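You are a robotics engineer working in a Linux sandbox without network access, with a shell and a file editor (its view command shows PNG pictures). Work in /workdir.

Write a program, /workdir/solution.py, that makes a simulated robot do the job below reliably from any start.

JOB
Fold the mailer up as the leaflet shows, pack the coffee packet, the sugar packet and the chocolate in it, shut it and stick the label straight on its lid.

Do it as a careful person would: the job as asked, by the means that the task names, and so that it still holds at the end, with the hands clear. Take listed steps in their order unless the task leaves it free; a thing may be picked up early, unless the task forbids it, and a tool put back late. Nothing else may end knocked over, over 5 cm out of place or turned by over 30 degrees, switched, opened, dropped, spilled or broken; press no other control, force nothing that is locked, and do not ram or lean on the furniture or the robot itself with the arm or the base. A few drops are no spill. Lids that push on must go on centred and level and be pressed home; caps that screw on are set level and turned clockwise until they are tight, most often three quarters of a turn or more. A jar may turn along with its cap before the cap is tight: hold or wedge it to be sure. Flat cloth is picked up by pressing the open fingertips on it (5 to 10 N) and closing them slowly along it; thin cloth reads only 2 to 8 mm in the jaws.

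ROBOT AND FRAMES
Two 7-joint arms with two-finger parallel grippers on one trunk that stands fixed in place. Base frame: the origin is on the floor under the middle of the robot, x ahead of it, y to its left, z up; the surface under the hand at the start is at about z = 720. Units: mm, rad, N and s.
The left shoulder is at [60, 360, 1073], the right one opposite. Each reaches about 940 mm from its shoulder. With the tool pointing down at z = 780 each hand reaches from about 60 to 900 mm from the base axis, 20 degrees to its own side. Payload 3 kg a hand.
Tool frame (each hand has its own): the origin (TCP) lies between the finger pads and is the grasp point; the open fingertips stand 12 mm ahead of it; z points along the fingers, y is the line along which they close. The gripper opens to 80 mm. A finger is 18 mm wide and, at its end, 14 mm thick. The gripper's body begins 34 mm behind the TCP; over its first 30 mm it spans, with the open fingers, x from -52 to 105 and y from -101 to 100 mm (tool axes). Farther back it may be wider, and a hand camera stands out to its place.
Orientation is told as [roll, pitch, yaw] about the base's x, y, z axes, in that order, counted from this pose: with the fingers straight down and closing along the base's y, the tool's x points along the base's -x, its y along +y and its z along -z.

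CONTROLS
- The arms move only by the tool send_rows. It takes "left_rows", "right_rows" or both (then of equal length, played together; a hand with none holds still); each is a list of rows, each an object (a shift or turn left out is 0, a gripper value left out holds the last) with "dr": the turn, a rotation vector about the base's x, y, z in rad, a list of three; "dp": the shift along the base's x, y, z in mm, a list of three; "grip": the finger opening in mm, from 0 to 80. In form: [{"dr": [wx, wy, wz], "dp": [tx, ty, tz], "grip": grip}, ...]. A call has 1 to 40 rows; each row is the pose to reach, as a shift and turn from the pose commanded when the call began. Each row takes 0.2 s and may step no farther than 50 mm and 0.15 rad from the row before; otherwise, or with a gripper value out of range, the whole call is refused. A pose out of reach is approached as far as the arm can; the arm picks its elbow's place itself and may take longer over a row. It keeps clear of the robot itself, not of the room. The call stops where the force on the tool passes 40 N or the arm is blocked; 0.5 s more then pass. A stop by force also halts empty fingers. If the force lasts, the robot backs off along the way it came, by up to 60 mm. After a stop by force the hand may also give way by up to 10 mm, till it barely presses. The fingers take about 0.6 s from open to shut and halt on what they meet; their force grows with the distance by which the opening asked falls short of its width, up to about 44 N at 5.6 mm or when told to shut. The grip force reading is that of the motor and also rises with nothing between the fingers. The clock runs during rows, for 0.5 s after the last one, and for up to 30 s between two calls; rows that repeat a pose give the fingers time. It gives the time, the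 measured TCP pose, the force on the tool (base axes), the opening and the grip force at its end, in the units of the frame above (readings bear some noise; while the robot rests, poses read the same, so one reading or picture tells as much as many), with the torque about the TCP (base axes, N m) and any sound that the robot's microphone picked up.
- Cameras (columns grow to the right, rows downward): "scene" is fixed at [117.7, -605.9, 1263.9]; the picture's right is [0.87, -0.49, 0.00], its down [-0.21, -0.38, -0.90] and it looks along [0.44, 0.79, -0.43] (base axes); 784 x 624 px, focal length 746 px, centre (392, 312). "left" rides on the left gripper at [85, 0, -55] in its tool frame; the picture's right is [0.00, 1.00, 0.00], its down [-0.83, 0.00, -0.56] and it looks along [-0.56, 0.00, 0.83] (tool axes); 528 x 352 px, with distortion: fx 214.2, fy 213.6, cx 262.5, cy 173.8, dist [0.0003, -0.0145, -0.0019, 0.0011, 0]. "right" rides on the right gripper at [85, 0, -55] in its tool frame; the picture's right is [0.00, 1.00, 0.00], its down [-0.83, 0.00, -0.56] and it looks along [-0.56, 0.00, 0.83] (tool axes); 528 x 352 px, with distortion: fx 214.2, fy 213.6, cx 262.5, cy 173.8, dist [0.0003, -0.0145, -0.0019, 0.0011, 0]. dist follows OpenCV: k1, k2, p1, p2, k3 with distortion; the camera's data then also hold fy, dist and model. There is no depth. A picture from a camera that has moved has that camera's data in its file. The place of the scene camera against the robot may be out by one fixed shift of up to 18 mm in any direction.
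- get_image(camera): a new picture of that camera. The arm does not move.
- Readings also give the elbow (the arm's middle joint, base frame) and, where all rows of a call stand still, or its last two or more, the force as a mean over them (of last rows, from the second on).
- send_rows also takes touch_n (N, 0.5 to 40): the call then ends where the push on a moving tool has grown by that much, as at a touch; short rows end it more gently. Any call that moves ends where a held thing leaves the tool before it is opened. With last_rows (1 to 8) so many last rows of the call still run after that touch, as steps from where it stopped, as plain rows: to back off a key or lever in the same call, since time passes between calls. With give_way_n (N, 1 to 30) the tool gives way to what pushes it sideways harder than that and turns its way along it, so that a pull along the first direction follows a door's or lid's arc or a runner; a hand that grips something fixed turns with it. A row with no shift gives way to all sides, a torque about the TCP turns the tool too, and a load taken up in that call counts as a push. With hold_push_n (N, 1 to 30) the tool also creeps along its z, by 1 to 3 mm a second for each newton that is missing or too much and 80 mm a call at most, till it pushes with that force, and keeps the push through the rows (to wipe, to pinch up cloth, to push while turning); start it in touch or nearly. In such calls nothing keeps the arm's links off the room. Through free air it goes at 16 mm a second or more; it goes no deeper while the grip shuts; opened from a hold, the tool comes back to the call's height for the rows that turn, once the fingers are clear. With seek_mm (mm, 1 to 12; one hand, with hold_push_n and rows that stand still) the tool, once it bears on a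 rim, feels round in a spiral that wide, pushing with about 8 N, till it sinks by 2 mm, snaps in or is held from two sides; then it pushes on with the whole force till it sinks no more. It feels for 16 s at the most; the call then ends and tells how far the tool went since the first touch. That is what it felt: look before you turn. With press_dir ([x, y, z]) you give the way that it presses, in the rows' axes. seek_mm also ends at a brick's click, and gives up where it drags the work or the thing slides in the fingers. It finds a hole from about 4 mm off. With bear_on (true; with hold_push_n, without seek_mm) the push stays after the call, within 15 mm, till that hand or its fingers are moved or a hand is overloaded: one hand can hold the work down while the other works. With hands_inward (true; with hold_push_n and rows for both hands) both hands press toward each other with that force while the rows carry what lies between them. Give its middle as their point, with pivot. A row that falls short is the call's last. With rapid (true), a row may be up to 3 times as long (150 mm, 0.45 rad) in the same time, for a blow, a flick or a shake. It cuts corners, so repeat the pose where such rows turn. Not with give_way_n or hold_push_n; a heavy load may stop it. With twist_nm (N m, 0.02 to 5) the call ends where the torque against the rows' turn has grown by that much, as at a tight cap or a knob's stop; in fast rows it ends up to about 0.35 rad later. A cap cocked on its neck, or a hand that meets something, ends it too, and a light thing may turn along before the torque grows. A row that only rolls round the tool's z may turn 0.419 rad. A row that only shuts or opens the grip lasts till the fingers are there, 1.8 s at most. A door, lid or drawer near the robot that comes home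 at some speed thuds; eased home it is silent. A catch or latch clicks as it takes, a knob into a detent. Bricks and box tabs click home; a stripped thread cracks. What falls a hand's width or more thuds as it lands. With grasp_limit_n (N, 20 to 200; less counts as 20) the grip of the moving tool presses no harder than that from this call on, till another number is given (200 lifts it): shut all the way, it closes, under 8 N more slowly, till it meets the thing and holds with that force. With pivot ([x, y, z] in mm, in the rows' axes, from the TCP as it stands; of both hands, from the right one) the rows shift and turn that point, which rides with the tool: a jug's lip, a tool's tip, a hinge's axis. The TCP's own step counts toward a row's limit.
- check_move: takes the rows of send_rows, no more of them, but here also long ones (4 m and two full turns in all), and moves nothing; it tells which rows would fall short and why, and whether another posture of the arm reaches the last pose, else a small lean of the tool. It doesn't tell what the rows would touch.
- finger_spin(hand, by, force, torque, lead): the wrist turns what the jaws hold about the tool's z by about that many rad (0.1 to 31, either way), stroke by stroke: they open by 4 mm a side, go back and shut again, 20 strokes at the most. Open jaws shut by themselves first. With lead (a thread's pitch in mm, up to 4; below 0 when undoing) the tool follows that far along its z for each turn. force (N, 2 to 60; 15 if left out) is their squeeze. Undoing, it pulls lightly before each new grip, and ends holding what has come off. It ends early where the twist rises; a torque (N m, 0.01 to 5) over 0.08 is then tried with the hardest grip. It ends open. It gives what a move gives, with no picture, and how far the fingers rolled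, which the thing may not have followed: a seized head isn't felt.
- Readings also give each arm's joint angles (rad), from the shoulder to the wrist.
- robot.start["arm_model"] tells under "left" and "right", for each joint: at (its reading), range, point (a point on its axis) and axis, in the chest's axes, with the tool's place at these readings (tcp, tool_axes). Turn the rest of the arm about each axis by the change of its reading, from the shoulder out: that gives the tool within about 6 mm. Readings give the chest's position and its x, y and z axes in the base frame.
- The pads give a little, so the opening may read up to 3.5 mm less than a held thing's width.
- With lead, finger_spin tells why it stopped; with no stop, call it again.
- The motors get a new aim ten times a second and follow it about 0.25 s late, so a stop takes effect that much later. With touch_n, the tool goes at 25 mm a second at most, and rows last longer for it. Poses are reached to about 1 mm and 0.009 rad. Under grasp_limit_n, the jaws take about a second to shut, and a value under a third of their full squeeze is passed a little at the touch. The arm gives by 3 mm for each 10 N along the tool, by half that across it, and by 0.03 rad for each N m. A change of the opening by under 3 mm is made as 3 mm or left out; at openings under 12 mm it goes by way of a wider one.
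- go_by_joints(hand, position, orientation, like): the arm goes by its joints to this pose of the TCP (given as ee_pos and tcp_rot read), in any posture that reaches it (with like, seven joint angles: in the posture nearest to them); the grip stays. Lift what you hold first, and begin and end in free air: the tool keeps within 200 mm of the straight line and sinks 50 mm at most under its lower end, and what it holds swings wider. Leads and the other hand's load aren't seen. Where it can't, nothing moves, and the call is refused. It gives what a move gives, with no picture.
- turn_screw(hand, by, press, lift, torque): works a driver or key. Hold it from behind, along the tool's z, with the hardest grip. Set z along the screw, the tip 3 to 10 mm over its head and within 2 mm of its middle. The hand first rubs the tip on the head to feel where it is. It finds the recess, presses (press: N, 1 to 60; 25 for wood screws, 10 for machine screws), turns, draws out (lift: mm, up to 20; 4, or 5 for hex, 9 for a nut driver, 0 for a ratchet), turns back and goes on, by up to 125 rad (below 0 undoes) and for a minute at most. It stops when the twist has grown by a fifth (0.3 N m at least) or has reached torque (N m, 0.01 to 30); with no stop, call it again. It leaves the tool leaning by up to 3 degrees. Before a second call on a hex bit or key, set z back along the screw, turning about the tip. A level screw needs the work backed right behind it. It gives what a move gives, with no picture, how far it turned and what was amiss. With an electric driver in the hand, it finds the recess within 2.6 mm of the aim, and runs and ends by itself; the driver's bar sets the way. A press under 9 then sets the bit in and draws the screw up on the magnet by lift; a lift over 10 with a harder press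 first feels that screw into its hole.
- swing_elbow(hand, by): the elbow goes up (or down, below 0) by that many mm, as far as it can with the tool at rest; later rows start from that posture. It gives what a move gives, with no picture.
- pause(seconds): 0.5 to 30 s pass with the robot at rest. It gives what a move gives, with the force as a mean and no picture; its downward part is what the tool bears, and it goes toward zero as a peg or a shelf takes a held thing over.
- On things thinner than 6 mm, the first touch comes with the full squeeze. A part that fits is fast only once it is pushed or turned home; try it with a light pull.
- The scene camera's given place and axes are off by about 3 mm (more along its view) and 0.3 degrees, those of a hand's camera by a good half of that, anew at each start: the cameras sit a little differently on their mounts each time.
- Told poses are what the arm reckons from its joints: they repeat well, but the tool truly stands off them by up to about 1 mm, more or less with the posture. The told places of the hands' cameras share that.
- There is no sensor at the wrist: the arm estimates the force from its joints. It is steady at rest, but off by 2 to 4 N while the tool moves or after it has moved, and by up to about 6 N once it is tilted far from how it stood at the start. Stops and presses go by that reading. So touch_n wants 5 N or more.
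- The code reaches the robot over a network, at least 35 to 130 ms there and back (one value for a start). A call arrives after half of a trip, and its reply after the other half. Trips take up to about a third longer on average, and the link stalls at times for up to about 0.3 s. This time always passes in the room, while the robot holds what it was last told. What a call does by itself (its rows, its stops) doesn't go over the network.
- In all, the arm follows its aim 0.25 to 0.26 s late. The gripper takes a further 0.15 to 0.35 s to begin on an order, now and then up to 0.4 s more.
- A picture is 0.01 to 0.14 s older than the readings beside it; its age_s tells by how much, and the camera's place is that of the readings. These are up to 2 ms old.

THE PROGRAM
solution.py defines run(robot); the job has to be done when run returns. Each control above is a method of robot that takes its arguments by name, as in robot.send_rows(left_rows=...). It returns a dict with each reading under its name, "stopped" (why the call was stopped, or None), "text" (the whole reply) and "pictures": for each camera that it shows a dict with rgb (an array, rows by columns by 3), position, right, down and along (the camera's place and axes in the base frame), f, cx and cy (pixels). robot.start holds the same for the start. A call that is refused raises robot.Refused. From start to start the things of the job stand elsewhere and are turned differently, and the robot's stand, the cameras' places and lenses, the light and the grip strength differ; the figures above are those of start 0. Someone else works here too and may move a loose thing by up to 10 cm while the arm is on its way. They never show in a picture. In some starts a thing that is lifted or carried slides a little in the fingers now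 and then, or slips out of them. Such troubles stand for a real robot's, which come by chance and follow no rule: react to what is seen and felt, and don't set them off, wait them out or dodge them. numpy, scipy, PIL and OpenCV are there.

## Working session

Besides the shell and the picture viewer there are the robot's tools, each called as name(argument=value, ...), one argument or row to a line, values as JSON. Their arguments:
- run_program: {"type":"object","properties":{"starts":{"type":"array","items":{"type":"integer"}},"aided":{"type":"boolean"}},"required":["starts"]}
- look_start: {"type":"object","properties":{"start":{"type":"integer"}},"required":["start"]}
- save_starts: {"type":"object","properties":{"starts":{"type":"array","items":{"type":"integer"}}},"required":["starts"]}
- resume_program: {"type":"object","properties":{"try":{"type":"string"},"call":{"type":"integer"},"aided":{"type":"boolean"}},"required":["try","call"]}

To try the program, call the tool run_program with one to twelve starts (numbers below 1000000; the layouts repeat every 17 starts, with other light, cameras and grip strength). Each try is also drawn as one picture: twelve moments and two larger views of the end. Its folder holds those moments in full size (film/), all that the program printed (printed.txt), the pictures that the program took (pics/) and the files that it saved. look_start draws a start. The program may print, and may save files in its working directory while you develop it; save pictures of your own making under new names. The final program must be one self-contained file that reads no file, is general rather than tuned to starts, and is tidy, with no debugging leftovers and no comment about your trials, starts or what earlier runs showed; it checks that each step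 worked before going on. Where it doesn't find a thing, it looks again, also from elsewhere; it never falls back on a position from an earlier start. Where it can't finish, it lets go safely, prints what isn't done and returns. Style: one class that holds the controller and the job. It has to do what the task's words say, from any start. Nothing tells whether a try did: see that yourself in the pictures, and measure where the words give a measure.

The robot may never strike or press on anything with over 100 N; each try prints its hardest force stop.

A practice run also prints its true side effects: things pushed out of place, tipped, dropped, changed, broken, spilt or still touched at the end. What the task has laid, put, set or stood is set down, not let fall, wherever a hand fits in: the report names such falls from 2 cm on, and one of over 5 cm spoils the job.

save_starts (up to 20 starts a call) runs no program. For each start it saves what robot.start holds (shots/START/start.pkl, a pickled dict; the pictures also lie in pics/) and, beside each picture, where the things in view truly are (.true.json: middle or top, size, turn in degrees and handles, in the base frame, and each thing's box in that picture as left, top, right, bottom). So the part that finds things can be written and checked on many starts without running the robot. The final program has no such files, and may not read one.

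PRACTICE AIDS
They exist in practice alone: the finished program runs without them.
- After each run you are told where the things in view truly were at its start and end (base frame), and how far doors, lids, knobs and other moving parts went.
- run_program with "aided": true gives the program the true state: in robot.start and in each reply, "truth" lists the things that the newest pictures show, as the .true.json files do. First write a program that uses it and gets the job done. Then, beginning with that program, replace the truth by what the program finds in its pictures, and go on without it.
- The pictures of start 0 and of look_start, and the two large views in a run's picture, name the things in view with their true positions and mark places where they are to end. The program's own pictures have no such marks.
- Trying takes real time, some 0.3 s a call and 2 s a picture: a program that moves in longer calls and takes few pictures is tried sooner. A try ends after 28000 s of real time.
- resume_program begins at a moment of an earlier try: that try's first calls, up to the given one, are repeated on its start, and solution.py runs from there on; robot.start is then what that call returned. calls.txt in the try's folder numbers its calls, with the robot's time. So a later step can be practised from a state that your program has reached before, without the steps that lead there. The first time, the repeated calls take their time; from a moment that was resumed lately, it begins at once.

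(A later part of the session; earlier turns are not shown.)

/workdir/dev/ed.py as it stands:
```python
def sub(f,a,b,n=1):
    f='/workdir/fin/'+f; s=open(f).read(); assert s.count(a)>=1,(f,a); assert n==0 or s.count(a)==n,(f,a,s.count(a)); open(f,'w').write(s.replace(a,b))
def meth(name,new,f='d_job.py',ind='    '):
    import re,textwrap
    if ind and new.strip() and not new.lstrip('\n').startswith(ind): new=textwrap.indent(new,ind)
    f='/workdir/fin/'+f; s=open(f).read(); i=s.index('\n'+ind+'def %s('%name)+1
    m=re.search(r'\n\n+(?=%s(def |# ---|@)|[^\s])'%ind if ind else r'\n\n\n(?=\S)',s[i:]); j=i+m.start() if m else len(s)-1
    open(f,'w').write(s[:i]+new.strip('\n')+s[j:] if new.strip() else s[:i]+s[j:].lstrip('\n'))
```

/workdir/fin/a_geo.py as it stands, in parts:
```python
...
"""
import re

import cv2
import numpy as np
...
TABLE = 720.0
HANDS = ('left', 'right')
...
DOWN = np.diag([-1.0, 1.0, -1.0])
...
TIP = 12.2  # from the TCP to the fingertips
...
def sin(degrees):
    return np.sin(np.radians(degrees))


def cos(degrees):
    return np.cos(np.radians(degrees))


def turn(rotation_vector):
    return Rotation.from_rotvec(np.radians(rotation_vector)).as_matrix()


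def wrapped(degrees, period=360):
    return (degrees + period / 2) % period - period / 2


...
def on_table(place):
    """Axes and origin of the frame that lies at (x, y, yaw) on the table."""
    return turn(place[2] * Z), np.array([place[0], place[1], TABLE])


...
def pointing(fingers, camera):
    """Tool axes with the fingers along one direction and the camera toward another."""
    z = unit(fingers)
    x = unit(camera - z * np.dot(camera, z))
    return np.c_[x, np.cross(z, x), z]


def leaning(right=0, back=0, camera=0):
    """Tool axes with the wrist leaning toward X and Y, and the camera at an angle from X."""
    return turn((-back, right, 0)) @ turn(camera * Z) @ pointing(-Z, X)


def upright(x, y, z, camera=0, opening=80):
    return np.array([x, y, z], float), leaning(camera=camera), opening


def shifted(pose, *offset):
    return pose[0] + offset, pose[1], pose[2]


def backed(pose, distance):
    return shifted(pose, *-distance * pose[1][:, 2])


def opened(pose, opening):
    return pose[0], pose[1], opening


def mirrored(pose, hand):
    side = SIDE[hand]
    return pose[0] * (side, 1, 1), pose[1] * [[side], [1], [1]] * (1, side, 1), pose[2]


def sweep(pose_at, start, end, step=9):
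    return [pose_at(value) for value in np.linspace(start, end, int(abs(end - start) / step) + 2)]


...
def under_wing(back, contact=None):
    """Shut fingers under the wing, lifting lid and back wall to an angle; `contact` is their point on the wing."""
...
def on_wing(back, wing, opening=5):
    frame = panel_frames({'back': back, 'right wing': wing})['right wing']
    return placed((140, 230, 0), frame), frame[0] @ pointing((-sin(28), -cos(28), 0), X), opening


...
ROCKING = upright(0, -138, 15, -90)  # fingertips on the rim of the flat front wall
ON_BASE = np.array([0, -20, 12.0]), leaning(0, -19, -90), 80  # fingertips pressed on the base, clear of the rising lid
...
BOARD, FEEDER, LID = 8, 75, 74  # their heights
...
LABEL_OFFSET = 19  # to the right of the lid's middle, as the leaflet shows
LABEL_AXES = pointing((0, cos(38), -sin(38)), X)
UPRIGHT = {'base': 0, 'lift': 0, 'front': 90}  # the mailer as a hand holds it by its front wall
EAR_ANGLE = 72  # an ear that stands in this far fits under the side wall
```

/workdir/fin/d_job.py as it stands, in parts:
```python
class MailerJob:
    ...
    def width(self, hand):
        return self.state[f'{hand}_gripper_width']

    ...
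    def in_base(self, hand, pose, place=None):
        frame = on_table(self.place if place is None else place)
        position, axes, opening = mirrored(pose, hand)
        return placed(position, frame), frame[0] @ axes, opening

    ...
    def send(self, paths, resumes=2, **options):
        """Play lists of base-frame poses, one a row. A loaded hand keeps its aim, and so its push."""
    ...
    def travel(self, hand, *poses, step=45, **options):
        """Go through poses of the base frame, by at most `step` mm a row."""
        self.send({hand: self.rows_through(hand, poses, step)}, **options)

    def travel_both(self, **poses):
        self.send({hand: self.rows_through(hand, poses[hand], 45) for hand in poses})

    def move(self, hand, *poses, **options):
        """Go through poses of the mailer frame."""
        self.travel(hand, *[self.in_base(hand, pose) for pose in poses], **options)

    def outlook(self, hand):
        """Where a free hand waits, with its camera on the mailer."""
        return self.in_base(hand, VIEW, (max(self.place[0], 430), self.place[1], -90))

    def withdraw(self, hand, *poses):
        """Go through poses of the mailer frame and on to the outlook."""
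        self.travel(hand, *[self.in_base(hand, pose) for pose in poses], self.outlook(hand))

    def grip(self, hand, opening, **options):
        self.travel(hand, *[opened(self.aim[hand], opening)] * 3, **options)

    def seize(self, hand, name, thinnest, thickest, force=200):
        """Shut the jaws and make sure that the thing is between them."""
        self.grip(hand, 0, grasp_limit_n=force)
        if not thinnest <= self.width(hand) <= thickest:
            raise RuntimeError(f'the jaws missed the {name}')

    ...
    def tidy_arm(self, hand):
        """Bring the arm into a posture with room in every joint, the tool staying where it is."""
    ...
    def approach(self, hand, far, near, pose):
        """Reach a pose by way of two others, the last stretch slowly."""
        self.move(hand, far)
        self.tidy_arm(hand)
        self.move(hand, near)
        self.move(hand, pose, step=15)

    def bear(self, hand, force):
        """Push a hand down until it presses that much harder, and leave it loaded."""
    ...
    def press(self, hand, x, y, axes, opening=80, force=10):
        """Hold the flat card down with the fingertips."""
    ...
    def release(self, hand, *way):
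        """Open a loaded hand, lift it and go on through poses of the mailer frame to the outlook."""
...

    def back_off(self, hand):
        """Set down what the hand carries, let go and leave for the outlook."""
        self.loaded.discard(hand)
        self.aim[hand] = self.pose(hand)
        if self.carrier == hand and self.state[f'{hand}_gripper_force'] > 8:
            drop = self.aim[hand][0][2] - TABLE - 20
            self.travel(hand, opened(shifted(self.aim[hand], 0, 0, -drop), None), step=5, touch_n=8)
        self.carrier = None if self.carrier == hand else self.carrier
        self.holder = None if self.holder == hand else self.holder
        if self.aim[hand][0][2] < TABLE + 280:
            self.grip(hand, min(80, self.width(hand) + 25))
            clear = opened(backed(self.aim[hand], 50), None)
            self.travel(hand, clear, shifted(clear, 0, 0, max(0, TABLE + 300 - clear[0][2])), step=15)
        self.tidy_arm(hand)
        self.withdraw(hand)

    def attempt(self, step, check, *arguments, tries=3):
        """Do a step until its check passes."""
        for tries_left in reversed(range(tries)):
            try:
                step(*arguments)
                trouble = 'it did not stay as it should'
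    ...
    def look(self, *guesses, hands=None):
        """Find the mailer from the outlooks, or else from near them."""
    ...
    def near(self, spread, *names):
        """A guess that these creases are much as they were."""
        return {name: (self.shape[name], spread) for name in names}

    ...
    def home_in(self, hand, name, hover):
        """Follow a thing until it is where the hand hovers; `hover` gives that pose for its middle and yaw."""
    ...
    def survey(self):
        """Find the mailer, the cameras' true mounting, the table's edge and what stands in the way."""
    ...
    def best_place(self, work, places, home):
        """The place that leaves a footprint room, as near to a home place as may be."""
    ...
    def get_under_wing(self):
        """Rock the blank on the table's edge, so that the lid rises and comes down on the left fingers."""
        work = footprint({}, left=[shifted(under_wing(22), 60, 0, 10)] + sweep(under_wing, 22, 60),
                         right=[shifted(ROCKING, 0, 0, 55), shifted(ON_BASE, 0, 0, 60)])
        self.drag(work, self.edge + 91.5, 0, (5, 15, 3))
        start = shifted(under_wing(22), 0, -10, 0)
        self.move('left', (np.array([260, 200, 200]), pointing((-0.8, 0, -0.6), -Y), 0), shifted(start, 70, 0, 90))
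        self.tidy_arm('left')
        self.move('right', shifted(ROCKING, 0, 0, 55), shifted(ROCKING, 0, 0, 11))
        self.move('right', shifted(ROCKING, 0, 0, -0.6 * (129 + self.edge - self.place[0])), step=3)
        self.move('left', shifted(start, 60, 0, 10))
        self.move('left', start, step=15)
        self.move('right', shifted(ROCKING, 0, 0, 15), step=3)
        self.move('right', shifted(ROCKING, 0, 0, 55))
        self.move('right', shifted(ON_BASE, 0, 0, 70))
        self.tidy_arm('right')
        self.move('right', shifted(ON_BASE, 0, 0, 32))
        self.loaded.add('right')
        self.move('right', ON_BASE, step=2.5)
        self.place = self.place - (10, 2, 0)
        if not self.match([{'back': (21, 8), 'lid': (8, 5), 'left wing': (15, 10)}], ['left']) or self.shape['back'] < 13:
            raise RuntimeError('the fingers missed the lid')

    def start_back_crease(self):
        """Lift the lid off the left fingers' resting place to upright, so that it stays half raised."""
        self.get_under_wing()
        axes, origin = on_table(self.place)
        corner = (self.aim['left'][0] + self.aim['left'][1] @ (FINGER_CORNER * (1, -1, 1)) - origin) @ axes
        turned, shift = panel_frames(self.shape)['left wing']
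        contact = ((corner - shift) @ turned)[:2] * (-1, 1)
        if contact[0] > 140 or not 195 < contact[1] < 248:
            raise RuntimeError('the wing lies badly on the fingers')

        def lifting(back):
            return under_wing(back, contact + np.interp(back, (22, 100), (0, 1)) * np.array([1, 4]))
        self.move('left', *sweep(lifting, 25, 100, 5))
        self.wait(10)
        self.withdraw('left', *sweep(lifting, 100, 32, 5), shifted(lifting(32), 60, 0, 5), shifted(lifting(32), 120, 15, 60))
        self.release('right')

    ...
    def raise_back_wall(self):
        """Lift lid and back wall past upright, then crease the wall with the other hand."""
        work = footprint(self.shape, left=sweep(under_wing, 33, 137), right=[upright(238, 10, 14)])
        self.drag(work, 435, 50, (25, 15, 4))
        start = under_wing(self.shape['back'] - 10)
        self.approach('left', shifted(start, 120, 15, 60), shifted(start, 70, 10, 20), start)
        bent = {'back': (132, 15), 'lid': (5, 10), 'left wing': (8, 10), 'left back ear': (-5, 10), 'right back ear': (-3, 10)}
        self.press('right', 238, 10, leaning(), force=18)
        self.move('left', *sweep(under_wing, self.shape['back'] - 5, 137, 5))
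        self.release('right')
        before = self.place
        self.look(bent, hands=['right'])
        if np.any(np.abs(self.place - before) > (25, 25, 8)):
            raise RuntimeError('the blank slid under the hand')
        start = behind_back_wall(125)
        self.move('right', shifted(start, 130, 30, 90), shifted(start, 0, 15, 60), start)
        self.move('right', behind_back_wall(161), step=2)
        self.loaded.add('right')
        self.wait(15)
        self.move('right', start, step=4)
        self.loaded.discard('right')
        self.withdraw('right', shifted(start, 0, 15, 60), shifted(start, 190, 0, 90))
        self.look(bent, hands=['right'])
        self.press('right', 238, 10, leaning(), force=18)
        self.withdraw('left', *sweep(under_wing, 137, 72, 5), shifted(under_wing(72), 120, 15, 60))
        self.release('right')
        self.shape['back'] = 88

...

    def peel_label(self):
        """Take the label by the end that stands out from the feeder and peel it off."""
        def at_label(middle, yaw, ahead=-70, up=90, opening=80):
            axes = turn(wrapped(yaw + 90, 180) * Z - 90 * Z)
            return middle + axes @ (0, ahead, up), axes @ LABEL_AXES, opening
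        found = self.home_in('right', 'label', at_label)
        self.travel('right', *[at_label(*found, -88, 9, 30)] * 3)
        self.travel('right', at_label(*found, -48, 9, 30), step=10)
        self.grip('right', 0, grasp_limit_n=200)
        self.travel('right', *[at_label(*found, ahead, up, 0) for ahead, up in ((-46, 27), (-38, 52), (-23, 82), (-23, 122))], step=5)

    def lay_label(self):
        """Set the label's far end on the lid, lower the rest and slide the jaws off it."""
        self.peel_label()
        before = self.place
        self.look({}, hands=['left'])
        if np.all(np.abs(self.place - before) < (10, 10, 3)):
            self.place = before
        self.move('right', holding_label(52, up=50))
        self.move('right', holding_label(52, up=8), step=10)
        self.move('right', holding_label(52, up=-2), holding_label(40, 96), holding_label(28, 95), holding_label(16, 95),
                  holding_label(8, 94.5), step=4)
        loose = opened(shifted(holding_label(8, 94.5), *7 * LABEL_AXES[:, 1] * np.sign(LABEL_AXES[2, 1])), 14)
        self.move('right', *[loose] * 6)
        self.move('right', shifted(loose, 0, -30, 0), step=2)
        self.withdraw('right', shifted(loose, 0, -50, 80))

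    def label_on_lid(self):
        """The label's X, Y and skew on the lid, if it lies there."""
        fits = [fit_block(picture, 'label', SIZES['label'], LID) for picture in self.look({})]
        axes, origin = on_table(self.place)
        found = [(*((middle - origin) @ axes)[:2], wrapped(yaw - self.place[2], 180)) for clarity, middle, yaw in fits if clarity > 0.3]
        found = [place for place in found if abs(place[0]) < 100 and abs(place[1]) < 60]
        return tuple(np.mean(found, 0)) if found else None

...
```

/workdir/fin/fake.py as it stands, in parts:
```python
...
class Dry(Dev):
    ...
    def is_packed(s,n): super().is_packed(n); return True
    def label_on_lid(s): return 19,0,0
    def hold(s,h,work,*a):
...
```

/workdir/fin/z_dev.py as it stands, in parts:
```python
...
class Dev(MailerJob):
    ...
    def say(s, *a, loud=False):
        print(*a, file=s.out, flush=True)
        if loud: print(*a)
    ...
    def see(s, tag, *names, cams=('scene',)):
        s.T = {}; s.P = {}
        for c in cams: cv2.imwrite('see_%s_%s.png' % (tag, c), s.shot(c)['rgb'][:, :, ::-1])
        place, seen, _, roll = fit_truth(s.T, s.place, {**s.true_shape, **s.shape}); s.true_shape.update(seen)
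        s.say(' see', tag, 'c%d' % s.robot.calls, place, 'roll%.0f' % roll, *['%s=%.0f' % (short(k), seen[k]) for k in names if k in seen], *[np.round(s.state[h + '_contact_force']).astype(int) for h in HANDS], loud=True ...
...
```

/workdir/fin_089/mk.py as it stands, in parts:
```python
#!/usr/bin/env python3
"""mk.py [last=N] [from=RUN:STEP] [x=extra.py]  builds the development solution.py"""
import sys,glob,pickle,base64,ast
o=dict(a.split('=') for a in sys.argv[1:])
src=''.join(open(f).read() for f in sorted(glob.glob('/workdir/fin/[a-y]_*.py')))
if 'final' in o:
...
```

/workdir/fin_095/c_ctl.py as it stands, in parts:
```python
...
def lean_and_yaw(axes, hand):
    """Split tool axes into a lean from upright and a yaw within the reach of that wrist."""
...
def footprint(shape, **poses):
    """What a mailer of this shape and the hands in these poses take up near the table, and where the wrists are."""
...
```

```bash
cd /workdir/runs; grep -H " label \[\| label None" 104_start*/dev.txt | grep -v find | cut -c1-90 | uniq; cd /workdir/fin; PYTHONPATH=/workdir/dev python - <<'EOF'
from ed import *
sub('a_geo.py','import re\n','import re\nfrom contextlib import suppress\n')
meth('holding_label','''
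def at_label(ahead, up, pitch=42, opening=0):
    """Jaws that come at a label's near end from its right, in a frame on the label's middle."""
    return np.array([0.0, ahead, up]), turn(-pitch * X) @ pointing((-sin(28), cos(28), 0), X), opening


def holding_label(angle, radius=99, up=0, pitch=42):
    """Jaws on the label's near end, which they swing down about its far end on the lid."""
    pose = at_label(-radius * cos(angle) - 11 * cos(pitch), radius * sin(angle) + 11 * sin(pitch), pitch)
    return shifted(pose, LABEL_OFFSET, 60, LID + 2 + up)
''',f='a_geo.py',ind='')
sub('a_geo.py',"LABEL_AXES = pointing((0, cos(38), -sin(38)), X)\n","")
meth('back_off','''
def back_off(self, hand):
    """Set down what the hand carries, let go and leave for the outlook."""
    self.loaded.discard(hand)
    self.aim[hand] = self.pose(hand)
    if self.carrier == hand and self.state[f'{hand}_gripper_force'] > 8:
        drop = self.aim[hand][0][2] - TABLE - 20
        self.travel(hand, opened(shifted(self.aim[hand], 0, 0, -drop), None), step=5, touch_n=8)
    self.carrier = None if self.carrier == hand else self.carrier
    self.holder = None if self.holder == hand else self.holder
    if self.aim[hand][0][2] < TABLE + 280:
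        self.grip(hand, min(80, self.width(hand) + 25))
        with suppress(RuntimeError):
            self.travel(hand, opened(backed(self.aim[hand], 50), None), step=15)
        (x, y, z), axes, _ = self.aim[hand]
        level = turn(lean_and_yaw(axes, hand)[3] * Z) @ DOWN
        with suppress(RuntimeError):
            self.travel(hand, (np.array([max(x, 330), y, max(z, TABLE + 300)]), level, None), step=15)
    self.tidy_arm(hand)
    self.withdraw(hand)
''')
meth('drag','''
def lane(self, work, xs, ahead):
    """A square place for the mailer, at one of these x and best so far ahead, that leaves a footprint room."""
    return self.best_place(work, [(x, y, -90) for x in xs for y in range(-130, 131, 10)], (ahead, self.place[1], -90))

def drag(self, goal):
    """Slide the flat blank to a place under the fingertips of both hands."""
    for _ in range(9):
        if np.all(np.abs(goal - self.place) < (5, 15, 3)):
            return
        for hand in HANDS:
            self.press(hand, 160, 30, leaning(camera=-90), opening=0, force=0)
        for hand in HANDS:
            self.bear(hand, 9)
        way = 1.05 * (goal - self.place)
        length = np.linalg.norm(way[:2]) + 2.8 * abs(way[2])
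        places = self.place + np.linspace(0, min(1, 200 / length), int(min(200, length) / 6) + 2)[1:, None] * way
        axes, origin = on_table(self.place)
        poses = {hand: ((self.aim[hand][0] - origin) @ axes, axes.T @ self.aim[hand][1], None) for hand in HANDS}
        with suppress(RuntimeError):  # a stroke that is stopped short is made up for by the next
            self.send({hand: [self.in_base(hand, mirrored(poses[hand], hand), place) for place in places] for hand in HANDS})
            self.place = places[-1]
        self.loaded.clear()
        self.travel_both(**{hand: [shifted(self.aim[hand], 0, 0, 60), self.outlook(hand)] for hand in HANDS})
        self.look(self.near(8, 'back'))
    raise RuntimeError('the blank does not follow the hands')

def tow(self, goal):
    """Move the blank to a place by the left wing of its raised lid."""
    for _ in range(4):
        if np.all(np.abs(goal - self.place) < (25, 15, 4)):
            return
        pose = on_wing(self.shape['back'], self.shape['left wing'], 60)
        self.approach('left', shifted(backed(pose, 60), 40, 0, 20), backed(pose, 60), pose)
        self.seize('left', 'wing', 0.8, 7)
        self.travel('left', *[self.in_base('left', opened(pose, 0), place) for place in np.linspace(self.place, goal, 11)[1:]])
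        self.place = goal.copy()
        self.grip('left', 40)
        clear = backed(opened(pose, 40), 60)
        self.withdraw('left', clear, shifted(clear, 100, 0, 40))
        self.look(self.near(8, 'back', 'left wing'))
    raise RuntimeError('the blank does not follow the hand')
''')
sub('d_job.py',"""        work = footprint({}, left=[shifted(under_wing(22), 60, 0, 10)] + sweep(under_wing, 22, 60),
                         right=[shifted(ROCKING, 0, 0, 55), shifted(ON_BASE, 0, 0, 60)])
        self.drag(work, self.edge + 91.5, 0, (5, 15, 3))
""","""        work = footprint({}, left=[shifted(under_wing(22), 60, 0, 10), *sweep(under_wing, 22, 60), backed(on_wing(40, 6, 60), 30)],
                         right=[shifted(ROCKING, 0, 0, 55), shifted(ON_BASE, 0, 0, 60)])
        self.drag(self.lane(work, [self.edge + 91.5], self.edge + 91.5))
""")
sub('d_job.py',"""shifted(lifting(32), 120, 15, 60))
        self.release('right')""","""shifted(lifting(32), 120, 15, 60))
        self.release('right', upright(0, -10, 130, -90))""")
sub('d_job.py',"""        work = footprint(self.shape, left=sweep(under_wing, 33, 137), right=[upright(238, 10, 14)])
        self.drag(work, 435, 50, (25, 15, 4))
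""","""        work = footprint(self.shape, left=[*sweep(under_wing, 33, 137), backed(on_wing(40, 6, 60), 30)], right=[upright(238, 10, 14)])
        self.tow(self.lane(work, np.arange(max(395, self.edge + 90), 496, 10), 445))
""")
sub('d_job.py',"""        before = self.place
        self.look(bent, hands=['right'])
        if np.any(np.abs(self.place - before) > (25, 25, 8)):
            raise RuntimeError('the blank slid under the hand')
""","""        self.look(bent, hands=['right'])
        if self.shape['back'] < 119:
            raise RuntimeError('the lid has not come over')
""")
meth('peel_label','''
def peel_label(self):
    """Take the label by the end that stands out from the feeder and peel it off."""
    def over(middle, yaw, pose=upright(0, -20, 100)):
        axes = turn((wrapped(yaw + 90, 180) - 90) * Z)
        return middle + axes @ pose[0], axes @ pose[1], pose[2]
    found = self.home_in('right', 'label', over)
    self.travel('right', over(*found, at_label(-56, 60, opening=64)))
    self.travel('right', over(*found, at_label(-56, 9, opening=64)), step=15)
    self.travel('right', *[over(*found, at_label(-50, 9, opening=30))] * 3)
    self.grip('right', 0, grasp_limit_n=200)
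    way = (-48, 27, 44), (-40, 52, 52), (-25, 82, 66), (-25, 125, 90)
    self.travel('right', *[over(*found, at_label(*point)) for point in way], step=5)

def holds_label(self):
    self.grip('right', 0, grasp_limit_n=200)
    return self.width('right') > 0.15
''')
meth('lay_label','''
def lay_label(self):
    """Set the label's far end on the lid, lower the rest and slide the jaws off it while the other hand holds it down."""
    if not self.holds_label():
        self.attempt(self.peel_label, self.holds_label)
    before = self.place
    self.look({}, hands=['left'])
    if np.all(np.abs(self.place - before) < (10, 10, 3)):
        self.place = before
    self.move('right', holding_label(52, up=50, pitch=90), holding_label(52, up=50))
    self.move('right', holding_label(52, up=8), step=10)
    lowering = [holding_label(*point) for point in ((52, 99, -2), (40, 98), (28, 97), (16, 97), (10, 96.5))]
    self.move('right', *lowering, step=4)
    pin = np.array([-LABEL_OFFSET, 46, LID + 2 + TIP]), leaning(0, 20, 90), 36
    self.approach('left', shifted(pin, 170, 30, 130), backed(pin, 60), shifted(pin, 0, 0, 10))
    self.move('left', shifted(pin, 0, 0, -4), step=2, touch_n=6)
    self.bear('left', 5)
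    loose = opened(shifted(lowering[-1], *-7 * lowering[-1][1][:, 1]), 14)
    self.move('right', *[loose] * 6)
    self.move('right', shifted(loose, 0, -30, 0), step=2)
    self.withdraw('right', shifted(loose, 30, -40, 90))
    self.release('left', shifted(pin, 170, 30, 130))
''')
EOF
./mk.py; export OMP_NUM_THREADS=1 OPENBLAS_NUM_THREADS=1; sed -i 's/    def label_on_lid(s): return 19,0,0/    def label_on_lid(s): return 19,0,0\n    def holds_label(s): s.hl=getattr(s,"hl",0)+1; return s.hl>1/' fake.py; (time python fake.py 4 16) 2>&1 | cut -c1-900
```

```text
104_start17/dev.txt: label [18.  -0.2  0.2]
104_start17/dev.txt: label [18.1 -0.3  0.1]
104_start18/dev.txt: label None
104_start19/dev.txt: label [19.5  0.9 -0.2]
104_start19/dev.txt: label [19.3  0.9 -0.1]
104_start23/dev.txt: label [18.5  1.  -0.1]
104_start23/dev.txt: label [18.7  1.2 -0.1]
104_start25/dev.txt: label [19.1  3.3 -0.6]
104_start25/dev.txt: label [18.9  3.3 -0.9]
104_start28/dev.txt: label None
104_start29/dev.txt: label None
104_start30/dev.txt: label None
104_start32/dev.txt: label [19.4 -1.2 -0.1]
104_start32/dev.txt: label [19.3 -1.3 -0. ]
DONE
4 12s 778 523 rock[318, -71, -90] bw[395, -60, -90] bw[395, -60, -90] l[470, -70, -85]:21 l[470, -70, -85]:21 r[470, -70, -85]:20 l[400, -60, -90]:15 r[400, -60, -90]:6 r[470, 0, -90]:99 
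    {'get_under_wing:1103r W': 285, 'hold:1062r W': 283, 'raise_flap:1245l C': 4, 'raise_flap:1246l C': 0, 'lay_label:1492r W': 292}
DONE
16 9s 771 509 rock[318, 38, -89] bw[435, 70, -90] bw[435, 70, -90] r[470, 60, -90]:27 r[470, 60, -90]:27 l[470, 90, -75]:20 l[460, 60, -95]:22 r[470, -50, -90]:28 r[470, 0, -90]:97 
    {'lay_label:1492r W': 292}

real	0m22.250s
user	0m21.474s
sys	0m0.218s
```

```bash
cd /workdir; sed -n '1490,1493p' solution.py; cd fin; export OMP_NUM_THREADS=1 OPENBLAS_NUM_THREADS=1; (time python fake.py 0 1 2 3 5 6 7 8 9 10 11 12 13 14 15) 2>&1 | grep -v DONE | cut -c1-420
```

```text
        self.move('right', *[loose] * 6)
        self.move('right', shifted(loose, 0, -30, 0), step=2)
        self.withdraw('right', shifted(loose, 30, -40, 90))
        self.release('left', shifted(pin, 170, 30, 130))
0 10s 773 523 rock[369, 108, -92] bw[425, 130, -90] bw[425, 130, -90] r[481, 120, -90]:21 r[481, 120, -90]:21 l[431, 130, -95]:17 l[431, 130, -95]:15 r[471, -10, -90]:23 r[470, 0, -90]:33 
    {'lay_label:1492r W': 292}
1 8s 777 520 rock[417, -52, -90] bw[449, -50, -90] bw[449, -50, -90] l[469, -20, -90]:26 l[469, -20, -90]:26 r[469, -20, -90]:54 l[469, -20, -90]:78 r[469, -20, -90]:50 r[470, 0, -90]:181 
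    {'lay_label:1492r W': 292}
2 7s 757 493 rock[421, 66, -91] bw[421, 66, -91] bw[421, 66, -91] r[472, 30, -90]:49 r[472, 30, -90]:49 l[472, 100, -90]:20 l[472, 100, -90]:39 r[472, 100, -90]:39 r[470, 0, -90]:64 
    {'lay_label:1492r W': 292}
3 8s 753 490 rock[418, 28, -89] bw[418, 28, -89] bw[418, 28, -89] r[469, 10, -90]:44 r[469, 10, -90]:44 l[469, 90, -90]:24 l[469, 90, -90]:63 r[469, 90, -90]:62 r[470, 0, -90]:108 
    {'lay_label:1492r W': 292}
5 8s 780 519 rock[417, -72, -92] bw[449, -70, -90] bw[449, -70, -90] l[469, -30, -90]:41 l[469, -30, -90]:41 r[469, -30, -90]:30 l[469, -30, -90]:41 r[469, -30, -90]:41 r[470, 0, -90]:156 
    {'lay_label:1492r W': 292}
6 15s 781 523 rock[315, -52, -90] bw[415, -50, -90] bw[415, -50, -90] l[450, -40, -95]:8 l[450, -40, -95]:8 r[470, -50, -90]:24 l[470, -50, -90]:15 r[460, -160, -80]:18 r[470, 0, -90]:125 
    {'get_under_wing:1103r W': 297, 'fold_ears:1226r C': 3, 'lay_label:1492r W': 292}
7 8s 776 519 rock[418, -53, -90] bw[449, -50, -90] bw[449, -50, -90] l[469, -30, -90]:22 l[469, -30, -90]:22 r[469, -30, -90]:20 l[469, -30, -90]:22 r[459, -30, -90]:22 r[470, 0, -90]:139 
    {'lay_label:1492r W': 292}
8 8s 776 516 rock[418, -54, -89] bw[450, -50, -90] bw[450, -50, -90] l[470, -30, -90]:27 l[470, -30, -90]:27 r[470, -30, -90]:28 l[470, -30, -90]:58 r[470, -30, -90]:58 r[470, 0, -90]:151 
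    {'lay_label:1492r W': 292}
9 8s 770 526 rock[369, -95, -90] bw[445, -20, -90] bw[445, -20, -90] l[470, 30, -90]:29 l[470, 30, -90]:29 r[470, 30, -90]:19 l[470, 30, -90]:34 r[470, 30, -90]:34 r[470, 0, -90]:129 
    {'get_under_wing:1103r W': 297, 'lay_label:1492r W': 292}
10 8s 758 491 rock[420, 28, -90] bw[420, 28, -90] bw[420, 28, -90] r[472, 10, -90]:57 r[472, 10, -90]:57 l[472, 80, -90]:17 l[472, 80, -90]:17 r[472, 80, -90]:17 r[470, 0, -90]:67 
    {'fold_ears:1226r C': 6, 'lay_label:1492r W': 292}
11 8s 771 517 rock[388, -57, -90] bw[450, -60, -90] bw[450, -60, -90] l[470, 10, -90]:22 l[470, 10, -90]:22 r[470, 10, -90]:35 l[470, 10, -90]:57 r[470, 10, -90]:57 r[470, 0, -90]:146 
    {'lay_label:1492r W': 292}
12 9s 770 512 rock[369, 98, -90] bw[445, 130, -90] bw[445, 130, -90] r[480, 110, -90]:23 r[480, 110, -90]:23 l[450, 160, -95]:21 l[450, 160, -95]:32 r[470, 50, -90]:28 r[470, 0, -90]:38 
    {'lay_label:1492r W': 292}
13 8s 763 512 rock[374, 28, -90] bw[445, 60, -90] bw[445, 60, -90] r[475, 40, -90]:21 r[475, 40, -90]:21 l[475, 90, -90]:21 l[475, 90, -90]:36 r[475, 90, -90]:18 r[470, 0, -90]:120 
    {'lay_label:1492r W': 292}
14 8s 770 519 rock[352, -64, -90] bw[435, -60, -90] bw[435, -60, -90] l[450, -10, -90]:22 l[450, -10, -90]:22 r[450, -10, -90]:37 l[450, -10, -90]:63 r[450, -10, -90]:63 r[470, 0, -90]:137 
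    {'lay_label:1492r W': 292}
15 11s 769 507 rock[320, 87, -90] bw[395, 100, -90] bw[395, 100, -90] r[460, 60, -95]:21 r[460, 60, -95]:21 l[410, 100, -95]:13 l[440, 50, -90]:20 r[470, -40, -90]:24 r[470, 0, -90]:59 
    {'fold_ears:1226r C': 6, 'lay_label:1492r W': 292}

real	2m12.946s
user	2m10.716s
sys	0m0.611s
```

```bash
cd /workdir/fin; PYTHONPATH=/workdir/dev python - <<'EOF'
from ed import *
sub('d_job.py',"self.withdraw('right', shifted(loose, 30, -40, 90))","self.withdraw('right', opened(holding_label(10, 130, 100, 75), 14))")
EOF
cat > /workdir/dev/x4.py <<'EOF'
def exp(self):
    self.survey(); self.say('empty', self.holds_label(), self.width('right'), loud=True)
    self.peel_label(); self.say('held', self.holds_label(), self.width('right'), loud=True)
    self.see('a', cams=('scene','right'))
    self.place=np.array([470.,0,-90])
    self.move('right', holding_label(52, up=50, pitch=90), holding_label(52, up=50))
    self.see('b', cams=('scene','right','left'))
    t=self.T.get('label'); p=self.pose('right')
    self.say('label', t and (np.round(np.array(t['centre'])-p[0],1), t.get('yaw'), t.get('size')), loud=True)
Dev.steps=lambda s:[('x',lambda:exp(s))]
EOF
./mk.py x=/workdir/dev/x4.py
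```

```text
(no output)
```

run_program(
  starts=[4,16,6,0],
  aided=true,
)

```text
start 4: the program ran to its end; ended at 56 s after 40 calls; force stops 1, the hardest at 40 N; side effects: none; picture: runs/108_start4/film.png
truly, at the start (base frame, mm): mailer middle [374.0, -87.0, 721.0], turned -97.0 degrees; coffee packet middle [441.0, 300.0, 738.0], turned -96.0 degrees; mailer inside top [377.0, -87.0, 723.0], turned -97.0 degrees; sugar packet middle [528.0, 286.0, 737.0], turned -101.0 degrees; chocolate middle [615.0, 272.0, 736.0], turned -97.0 degrees; label middle [495.0, -445.0, 795.0], turned -94.0 degrees; order board middle [535.0, 285.0, 735.0], turned -99.0 degrees; mailer right lid wing middle [567.0, -236.0, 721.0], turned to 0.0 degrees (shut 90.0, open 0.0); mailer left inner wall middle [401.0, 136.0, 721.0], turned to 0.0 degrees (shut 90.0, open 0.0); mailer tuck flap middle [681.0, -124.0, 721.0], turned to -0.0 degrees (shut 90.0, open 0.0); mailer left wall top middle [396.0, 97.0, 721.0], turned to 0.0 degrees (shut 90.0, open 0.0); mailer lid middle [581.0, -112.0, 721.0], turned to 0.0 degrees (shut 90.0, open 0.0); mailer leaflet middle [902.0, -129.0, 853.0], turned -90.0 degrees; mailer left outer wall middle [391.0, 57.0, 721.0], turned to 0.0 degrees (shut 90.0, open 0.0); mailer left back ear middle [494.0, 36.0, 721.0], turned to 0.0 degrees (shut 90.0, open 0.0); mailer right back ear middle [460.0, -235.0, 721.0], turned to 0.0 degrees (shut 90.0, open 0.0)
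truly, at the end (base frame, mm): mailer middle [374.0, -87.0, 721.0], turned -97.0 degrees; coffee packet middle [441.0, 300.0, 738.0], turned -96.0 degrees; mailer inside top [377.0, -87.0, 723.0], turned -97.0 degrees; sugar packet middle [528.0, 286.0, 737.0], turned -101.0 degrees; chocolate middle [615.0, 272.0, 736.0], turned -97.0 degrees; label middle [496.0, -445.0, 795.0], turned -93.0 degrees; mailer left inner wall middle [401.0, 136.0, 721.0], turned to 0.0 degrees (shut 90.0, open 0.0); mailer left wall top middle [396.0, 97.0, 721.0], turned to 0.0 degrees (shut 90.0, open 0.0); mailer right inner wall middle [346.0, -309.0, 721.0], turned to 0.0 degrees (shut 90.0, open 0.0); mailer left outer wall middle [391.0, 57.0, 721.0], turned to 0.0 degrees (shut 90.0, open 0.0); mailer right wall top middle [351.0, -270.0, 721.0], turned to 0.0 degrees (shut 90.0, open 0.0); mailer right back ear middle [460.0, -235.0, 721.0], turned to 0.0 degrees (shut 90.0, open 0.0); mailer right outer wall middle [356.0, -230.0, 721.0], turned to 0.0 degrees (shut 90.0, open 0.0); label feeder middle [522.0, -447.0, 757.0], turned -94.0 degrees; mailer left back ear middle [494.0, 36.0, 721.0], turned to 0.0 degrees (shut 90.0, open 0.0); mailer left front ear middle [287.0, 61.0, 721.0], turned to -0.0 degrees (shut 90.0, open 0.0)
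truly, parts that move: mailer right lid wing turns from 90 (shut) to 0 (open) degrees: 0 at the start, 0 to 0 on the way, 0 at the end; mailer left inner wall turns from 90 (shut) to 0 (open) degrees: 0 at the start, 0 to 0 on the way, 0 at the end; mailer tuck flap turns from 90 (shut) to 0 (open) degrees: -0 at the start, -0 to -0 on the way, -0 at the end; mailer left wall top turns from 90 (shut) to 0 (open) degrees: 0 at the start, 0 to 0 on the way, 0 at the end; mailer lid turns from 90 (shut) to 0 (open) degrees: 0 at the start, 0 to 0 on the way, 0 at the end; mailer left outer wall turns from 90 (shut) to 0 (open) degrees: 0 at the start, 0 to 0 on the way, 0 at the end; mailer left back ear turns from 90 (shut) to 0 (open) degrees: 0 at the start, 0 to 0 on the way, 0 at the end; mailer right back ear turns from 90 (shut) to 0 (open) degrees: 0 at the start, 0 to 0 on the way, 0 at the end
empty False 0.0
FAIL #0 stopped in row 1 (right hand): the force on the tool passed its limit at 40 N (the readings are from after the stop); the commanded pose is now the me [('<lambda>', 1704), ('exp', 1697), ('peel_label', 1465)]
   SHORT right  row 9 (row 9: joint 5, 6 at its end (1 is at the shoulder); short by 12.0 mm and 0.052 rad) back_off:858

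start 16: the program ran to its end; ended at 54 s after 39 calls; force stops 0; side effects: none; picture: runs/108_start16/film.png
truly, at the start (base frame, mm): mailer middle [402.0, 37.0, 721.0], turned -101.0 degrees; coffee packet middle [454.0, 449.0, 738.0], turned -84.0 degrees; mailer inside top [406.0, 36.0, 723.0], turned -101.0 degrees; sugar packet middle [541.0, 454.0, 737.0], turned -89.0 degrees; chocolate middle [629.0, 459.0, 736.0], turned -85.0 degrees; label middle [546.0, -284.0, 795.0], turned -83.0 degrees; mailer back wall middle [506.0, 16.0, 721.0], turned to -0.0 degrees (shut 90.0, open 0.0); mailer right back ear middle [477.0, -117.0, 721.0], turned to 0.0 degrees (shut 90.0, open 0.0); mailer lid middle [607.0, -4.0, 721.0], turned to 0.0 degrees (shut 90.0, open 0.0); mailer right lid wing middle [584.0, -127.0, 721.0], turned to 0.0 degrees (shut 90.0, open 0.0); mailer right outer wall middle [373.0, -105.0, 721.0], turned to 0.0 degrees (shut 90.0, open 0.0); mailer left inner wall middle [446.0, 257.0, 721.0], turned to 0.0 degrees (shut 90.0, open 0.0); mailer tuck flap middle [706.0, -24.0, 721.0], turned to -0.0 degrees (shut 90.0, open 0.0); mailer right wall top middle [366.0, -144.0, 721.0], turned to 0.0 degrees (shut 90.0, open 0.0); mailer left back ear middle [531.0, 150.0, 721.0], turned to 0.0 degrees (shut 90.0, open 0.0); mailer left lid wing middle [633.0, 118.0, 721.0], turned to 0.0 degrees (shut 90.0, open 0.0)
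truly, at the end (base frame, mm): mailer middle [402.0, 37.0, 721.0], turned -101.0 degrees; coffee packet middle [454.0, 449.0, 738.0], turned -84.0 degrees; mailer inside top [406.0, 36.0, 723.0], turned -101.0 degrees; sugar packet middle [541.0, 454.0, 737.0], turned -89.0 degrees; chocolate middle [629.0, 459.0, 736.0], turned -85.0 degrees; label middle [546.0, -284.0, 795.0], turned -83.0 degrees; mailer left inner wall middle [446.0, 257.0, 721.0], turned to 0.0 degrees (shut 90.0, open 0.0); mailer left wall top middle [438.0, 218.0, 721.0], turned to 0.0 degrees (shut 90.0, open 0.0); mailer right inner wall middle [358.0, -183.0, 721.0], turned to 0.0 degrees (shut 90.0, open 0.0); mailer right wall top middle [366.0, -144.0, 721.0], turned to 0.0 degrees (shut 90.0, open 0.0); mailer left outer wall middle [431.0, 179.0, 721.0], turned to 0.0 degrees (shut 90.0, open 0.0); mailer right back ear middle [477.0, -117.0, 721.0], turned to 0.0 degrees (shut 90.0, open 0.0); mailer right outer wall middle [373.0, -105.0, 721.0], turned to 0.0 degrees (shut 90.0, open 0.0); mailer left front ear middle [327.0, 191.0, 721.0], turned to -0.0 degrees (shut 90.0, open 0.0); label feeder middle [572.0, -281.0, 757.0], turned -83.0 degrees; mailer left back ear middle [531.0, 150.0, 721.0], turned to 0.0 degrees (shut 90.0, open 0.0)
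truly, parts that move: mailer back wall turns from 90 (shut) to 0 (open) degrees: -0 at the start, -0 to -0 on the way, -0 at the end; mailer right back ear turns from 90 (shut) to 0 (open) degrees: 0 at the start, 0 to 0 on the way, 0 at the end; mailer lid turns from 90 (shut) to 0 (open) degrees: 0 at the start, 0 to 0 on the way, 0 at the end; mailer right lid wing turns from 90 (shut) to 0 (open) degrees: 0 at the start, 0 to 0 on the way, 0 at the end; mailer right outer wall turns from 90 (shut) to 0 (open) degrees: 0 at the start, 0 to 0 on the way, 0 at the end; mailer left inner wall turns from 90 (shut) to 0 (open) degrees: 0 at the start, 0 to 0 on the way, 0 at the end; mailer tuck flap turns from 90 (shut) to 0 (open) degrees: -0 at the start, -0 to -0 on the way, -0 at the end; mailer right wall top turns from 90 (shut) to 0 (open) degrees: 0 at the start, 0 to 0 on the way, 0 at the end
empty False 0.0
   SHORT right  row 2 (row 2: joint 6 at its end (1 is at the shoulder); short by 11.0 mm and 0.0 rad) peel_label:1463
FAIL #0 a pose is out of reach [('<lambda>', 1704), ('exp', 1697), ('peel_label', 1463)]

start 6: the program ran to its end; ended at 47 s after 34 calls; force stops 0; side effects: parcel label is still touched; picture: runs/108_start6/film.png
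truly, at the start (base frame, mm): mailer middle [405.0, -47.0, 721.0], turned -94.0 degrees; coffee packet middle [448.0, 310.0, 738.0], turned -84.0 degrees; mailer inside top [409.0, -47.0, 723.0], turned -94.0 degrees; sugar packet middle [536.0, 315.0, 737.0], turned -89.0 degrees; chocolate middle [624.0, 319.0, 736.0], turned -85.0 degrees; label middle [581.0, -387.0, 795.0], turned -119.0 degrees; order board middle [543.0, 315.0, 735.0], turned -87.0 degrees; mailer left inner wall middle [422.0, 177.0, 721.0], turned to 0.0 degrees (shut 90.0, open 0.0); mailer right lid wing middle [606.0, -187.0, 721.0], turned to 0.0 degrees (shut 90.0, open 0.0); mailer right back ear middle [499.0, -190.0, 721.0], turned to 0.0 degrees (shut 90.0, open 0.0); mailer lid middle [614.0, -62.0, 721.0], turned to 0.0 degrees (shut 90.0, open 0.0); mailer left wall top middle [419.0, 138.0, 721.0], turned to 0.0 degrees (shut 90.0, open 0.0); mailer back wall middle [511.0, -55.0, 721.0], turned to -0.0 degrees (shut 90.0, open 0.0); mailer tuck flap middle [714.0, -70.0, 721.0], turned to -0.0 degrees (shut 90.0, open 0.0); mailer left outer wall middle [416.0, 98.0, 721.0], turned to 0.0 degrees (shut 90.0, open 0.0); mailer left back ear middle [519.0, 81.0, 721.0], turned to 0.0 degrees (shut 90.0, open 0.0)
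truly, at the end (base frame, mm): mailer middle [405.0, -47.0, 721.0], turned -94.0 degrees; coffee packet middle [448.0, 310.0, 738.0], turned -84.0 degrees; mailer inside top [409.0, -47.0, 723.0], turned -94.0 degrees; sugar packet middle [536.0, 315.0, 737.0], turned -89.0 degrees; chocolate middle [624.0, 319.0, 736.0], turned -85.0 degrees; label middle [495.0, -19.0, 889.0], turned -90.0 degrees; mailer back wall middle [511.0, -55.0, 721.0], turned to -0.0 degrees (shut 90.0, open 0.0); mailer left back ear middle [519.0, 81.0, 721.0], turned to 0.0 degrees (shut 90.0, open 0.0); mailer left outer wall middle [416.0, 98.0, 721.0], turned to 0.0 degrees (shut 90.0, open 0.0); mailer lid middle [614.0, -62.0, 721.0], turned to 0.0 degrees (shut 90.0, open 0.0); mailer front wall middle [300.0, -39.0, 721.0], turned to 0.0 degrees (shut 90.0, open 0.0); mailer left wall top middle [419.0, 138.0, 721.0], turned to 0.0 degrees (shut 90.0, open 0.0); mailer right back ear middle [499.0, -190.0, 721.0], turned to 0.0 degrees (shut 90.0, open 0.0); mailer left lid wing middle [624.0, 62.0, 721.0], turned to 0.0 degrees (shut 90.0, open 0.0); mailer right outer wall middle [394.0, -191.0, 721.0], turned to 0.0 degrees (shut 90.0, open 0.0); mailer left front ear middle [311.0, 97.0, 721.0], turned to -0.0 degrees (shut 90.0, open 0.0)
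truly, parts that move: mailer left inner wall turns from 90 (shut) to 0 (open) degrees: 0 at the start, 0 to 0 on the way, 0 at the end; mailer right lid wing turns from 90 (shut) to 0 (open) degrees: 0 at the start, 0 to 0 on the way, 0 at the end; mailer right back ear turns from 90 (shut) to 0 (open) degrees: 0 at the start, 0 to 0 on the way, 0 at the end; mailer lid turns from 90 (shut) to 0 (open) degrees: 0 at the start, 0 to 0 on the way, 0 at the end; mailer left wall top turns from 90 (shut) to 0 (open) degrees: 0 at the start, 0 to 0 on the way, 0 at the end; mailer back wall turns from 90 (shut) to 0 (open) degrees: -0 at the start, -0 to -0 on the way, -0 at the end; mailer tuck flap turns from 90 (shut) to 0 (open) degrees: -0 at the start, -0 to -0 on the way, -0 at the end; mailer left outer wall turns from 90 (shut) to 0 (open) degrees: 0 at the start, 0 to 0 on the way, 0 at the end
empty False 0.0
   SHORT right  row 4 (row 4: joint 2, 5 at its end (1 is at the shoulder); short by 8.0 mm and 0.017 rad) peel_label:1463
held True 0.2
 see a c30 [405.1 -46.6 -94.3] roll-0 [-2 -1  1] [2 1 1]
 see b c34 [405.2 -46.7 -94.2] roll0 [-2  0  0] [0 0 2]
label (array([ 34.4,   0.3, -42.3]), -90.0, [76.0, 114.0, 0.0])
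DONE

start 0: the program ran to its end; ended at 52 s after 36 calls; force stops 0; side effects: parcel label is still touched; picture: runs/108_start0/film.png
truly, at the start (base frame, mm): mailer middle [459.0, 109.0, 721.0], turned -54.0 degrees; coffee packet middle [476.0, 484.0, 738.0], turned -85.0 degrees; mailer inside top [462.0, 111.0, 723.0], turned -54.0 degrees; sugar packet middle [564.0, 487.0, 737.0], turned -90.0 degrees; chocolate middle [652.0, 490.0, 736.0], turned -86.0 degrees; label middle [600.0, -202.0, 795.0], turned -71.0 degrees; mailer front wall middle [373.0, 48.0, 721.0], turned to 0.0 degrees (shut 90.0, open 0.0); mailer left back ear middle [464.0, 281.0, 721.0], turned to 0.0 degrees (shut 90.0, open 0.0); mailer left lid wing middle [557.0, 333.0, 721.0], turned to 0.0 degrees (shut 90.0, open 0.0); mailer right front ear middle [454.0, -62.0, 721.0], turned to -0.0 degrees (shut 90.0, open 0.0); order board middle [571.0, 487.0, 735.0], turned -88.0 degrees; mailer left inner wall middle [328.0, 291.0, 721.0], turned to 0.0 degrees (shut 90.0, open 0.0); mailer right outer wall middle [543.0, -9.0, 721.0], turned to 0.0 degrees (shut 90.0, open 0.0); mailer left wall top middle [351.0, 259.0, 721.0], turned to 0.0 degrees (shut 90.0, open 0.0); mailer left outer wall middle [374.0, 227.0, 721.0], turned to 0.0 degrees (shut 90.0, open 0.0); mailer left front ear middle [294.0, 159.0, 721.0], turned to -0.0 degrees (shut 90.0, open 0.0)
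truly, at the end (base frame, mm): mailer middle [459.0, 109.0, 721.0], turned -54.0 degrees; coffee packet middle [476.0, 484.0, 738.0], turned -85.0 degrees; mailer inside top [462.0, 111.0, 723.0], turned -54.0 degrees; sugar packet middle [564.0, 487.0, 737.0], turned -90.0 degrees; chocolate middle [652.0, 490.0, 736.0], turned -86.0 degrees; label middle [495.0, -19.0, 889.0], turned -90.0 degrees; mailer right front ear middle [454.0, -62.0, 721.0], turned to -0.0 degrees (shut 90.0, open 0.0); mailer right outer wall middle [543.0, -9.0, 721.0], turned to 0.0 degrees (shut 90.0, open 0.0); mailer right wall top middle [567.0, -41.0, 721.0], turned to 0.0 degrees (shut 90.0, open 0.0); mailer front wall middle [373.0, 48.0, 721.0], turned to 0.0 degrees (shut 90.0, open 0.0); mailer right inner wall middle [590.0, -73.0, 721.0], turned to 0.0 degrees (shut 90.0, open 0.0); mailer right back ear middle [623.0, 59.0, 721.0], turned to 0.0 degrees (shut 90.0, open 0.0); mailer left back ear middle [464.0, 281.0, 721.0], turned to 0.0 degrees (shut 90.0, open 0.0); mailer back wall middle [544.0, 171.0, 721.0], turned to -0.0 degrees (shut 90.0, open 0.0); label feeder middle [625.0, -193.0, 757.0], turned -71.0 degrees; mailer left lid wing middle [557.0, 333.0, 721.0], turned to 0.0 degrees (shut 90.0, open 0.0)
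truly, parts that move: mailer front wall turns from 90 (shut) to 0 (open) degrees: 0 at the start, 0 to 0 on the way, 0 at the end; mailer left back ear turns from 90 (shut) to 0 (open) degrees: 0 at the start, 0 to 0 on the way, 0 at the end; mailer left lid wing turns from 90 (shut) to 0 (open) degrees: 0 at the start, 0 to 0 on the way, 0 at the end; mailer right front ear turns from 90 (shut) to 0 (open) degrees: -0 at the start, -0 to -0 on the way, -0 at the end; mailer left inner wall turns from 90 (shut) to 0 (open) degrees: 0 at the start, 0 to 0 on the way, 0 at the end; mailer right outer wall turns from 90 (shut) to 0 (open) degrees: 0 at the start, 0 to 0 on the way, 0 at the end; mailer left wall top turns from 90 (shut) to 0 (open) degrees: 0 at the start, 0 to 0 on the way, 0 at the end; mailer left outer wall turns from 90 (shut) to 0 (open) degrees: 0 at the start, 0 to 0 on the way, 0 at the end
empty False 0.0
held True 0.3
 see a c32 [458.8 109.  -54.3] roll0 [ 2  0 -2] [-1 -4  1]
 see b c36 [458.8 109.  -54.3] roll-0 [2 1 0] [-1 -3  1]
label (array([ 34.6,   0. , -42.6]), -90.0, [76.0, 114.0, 0.0])
DONE
```

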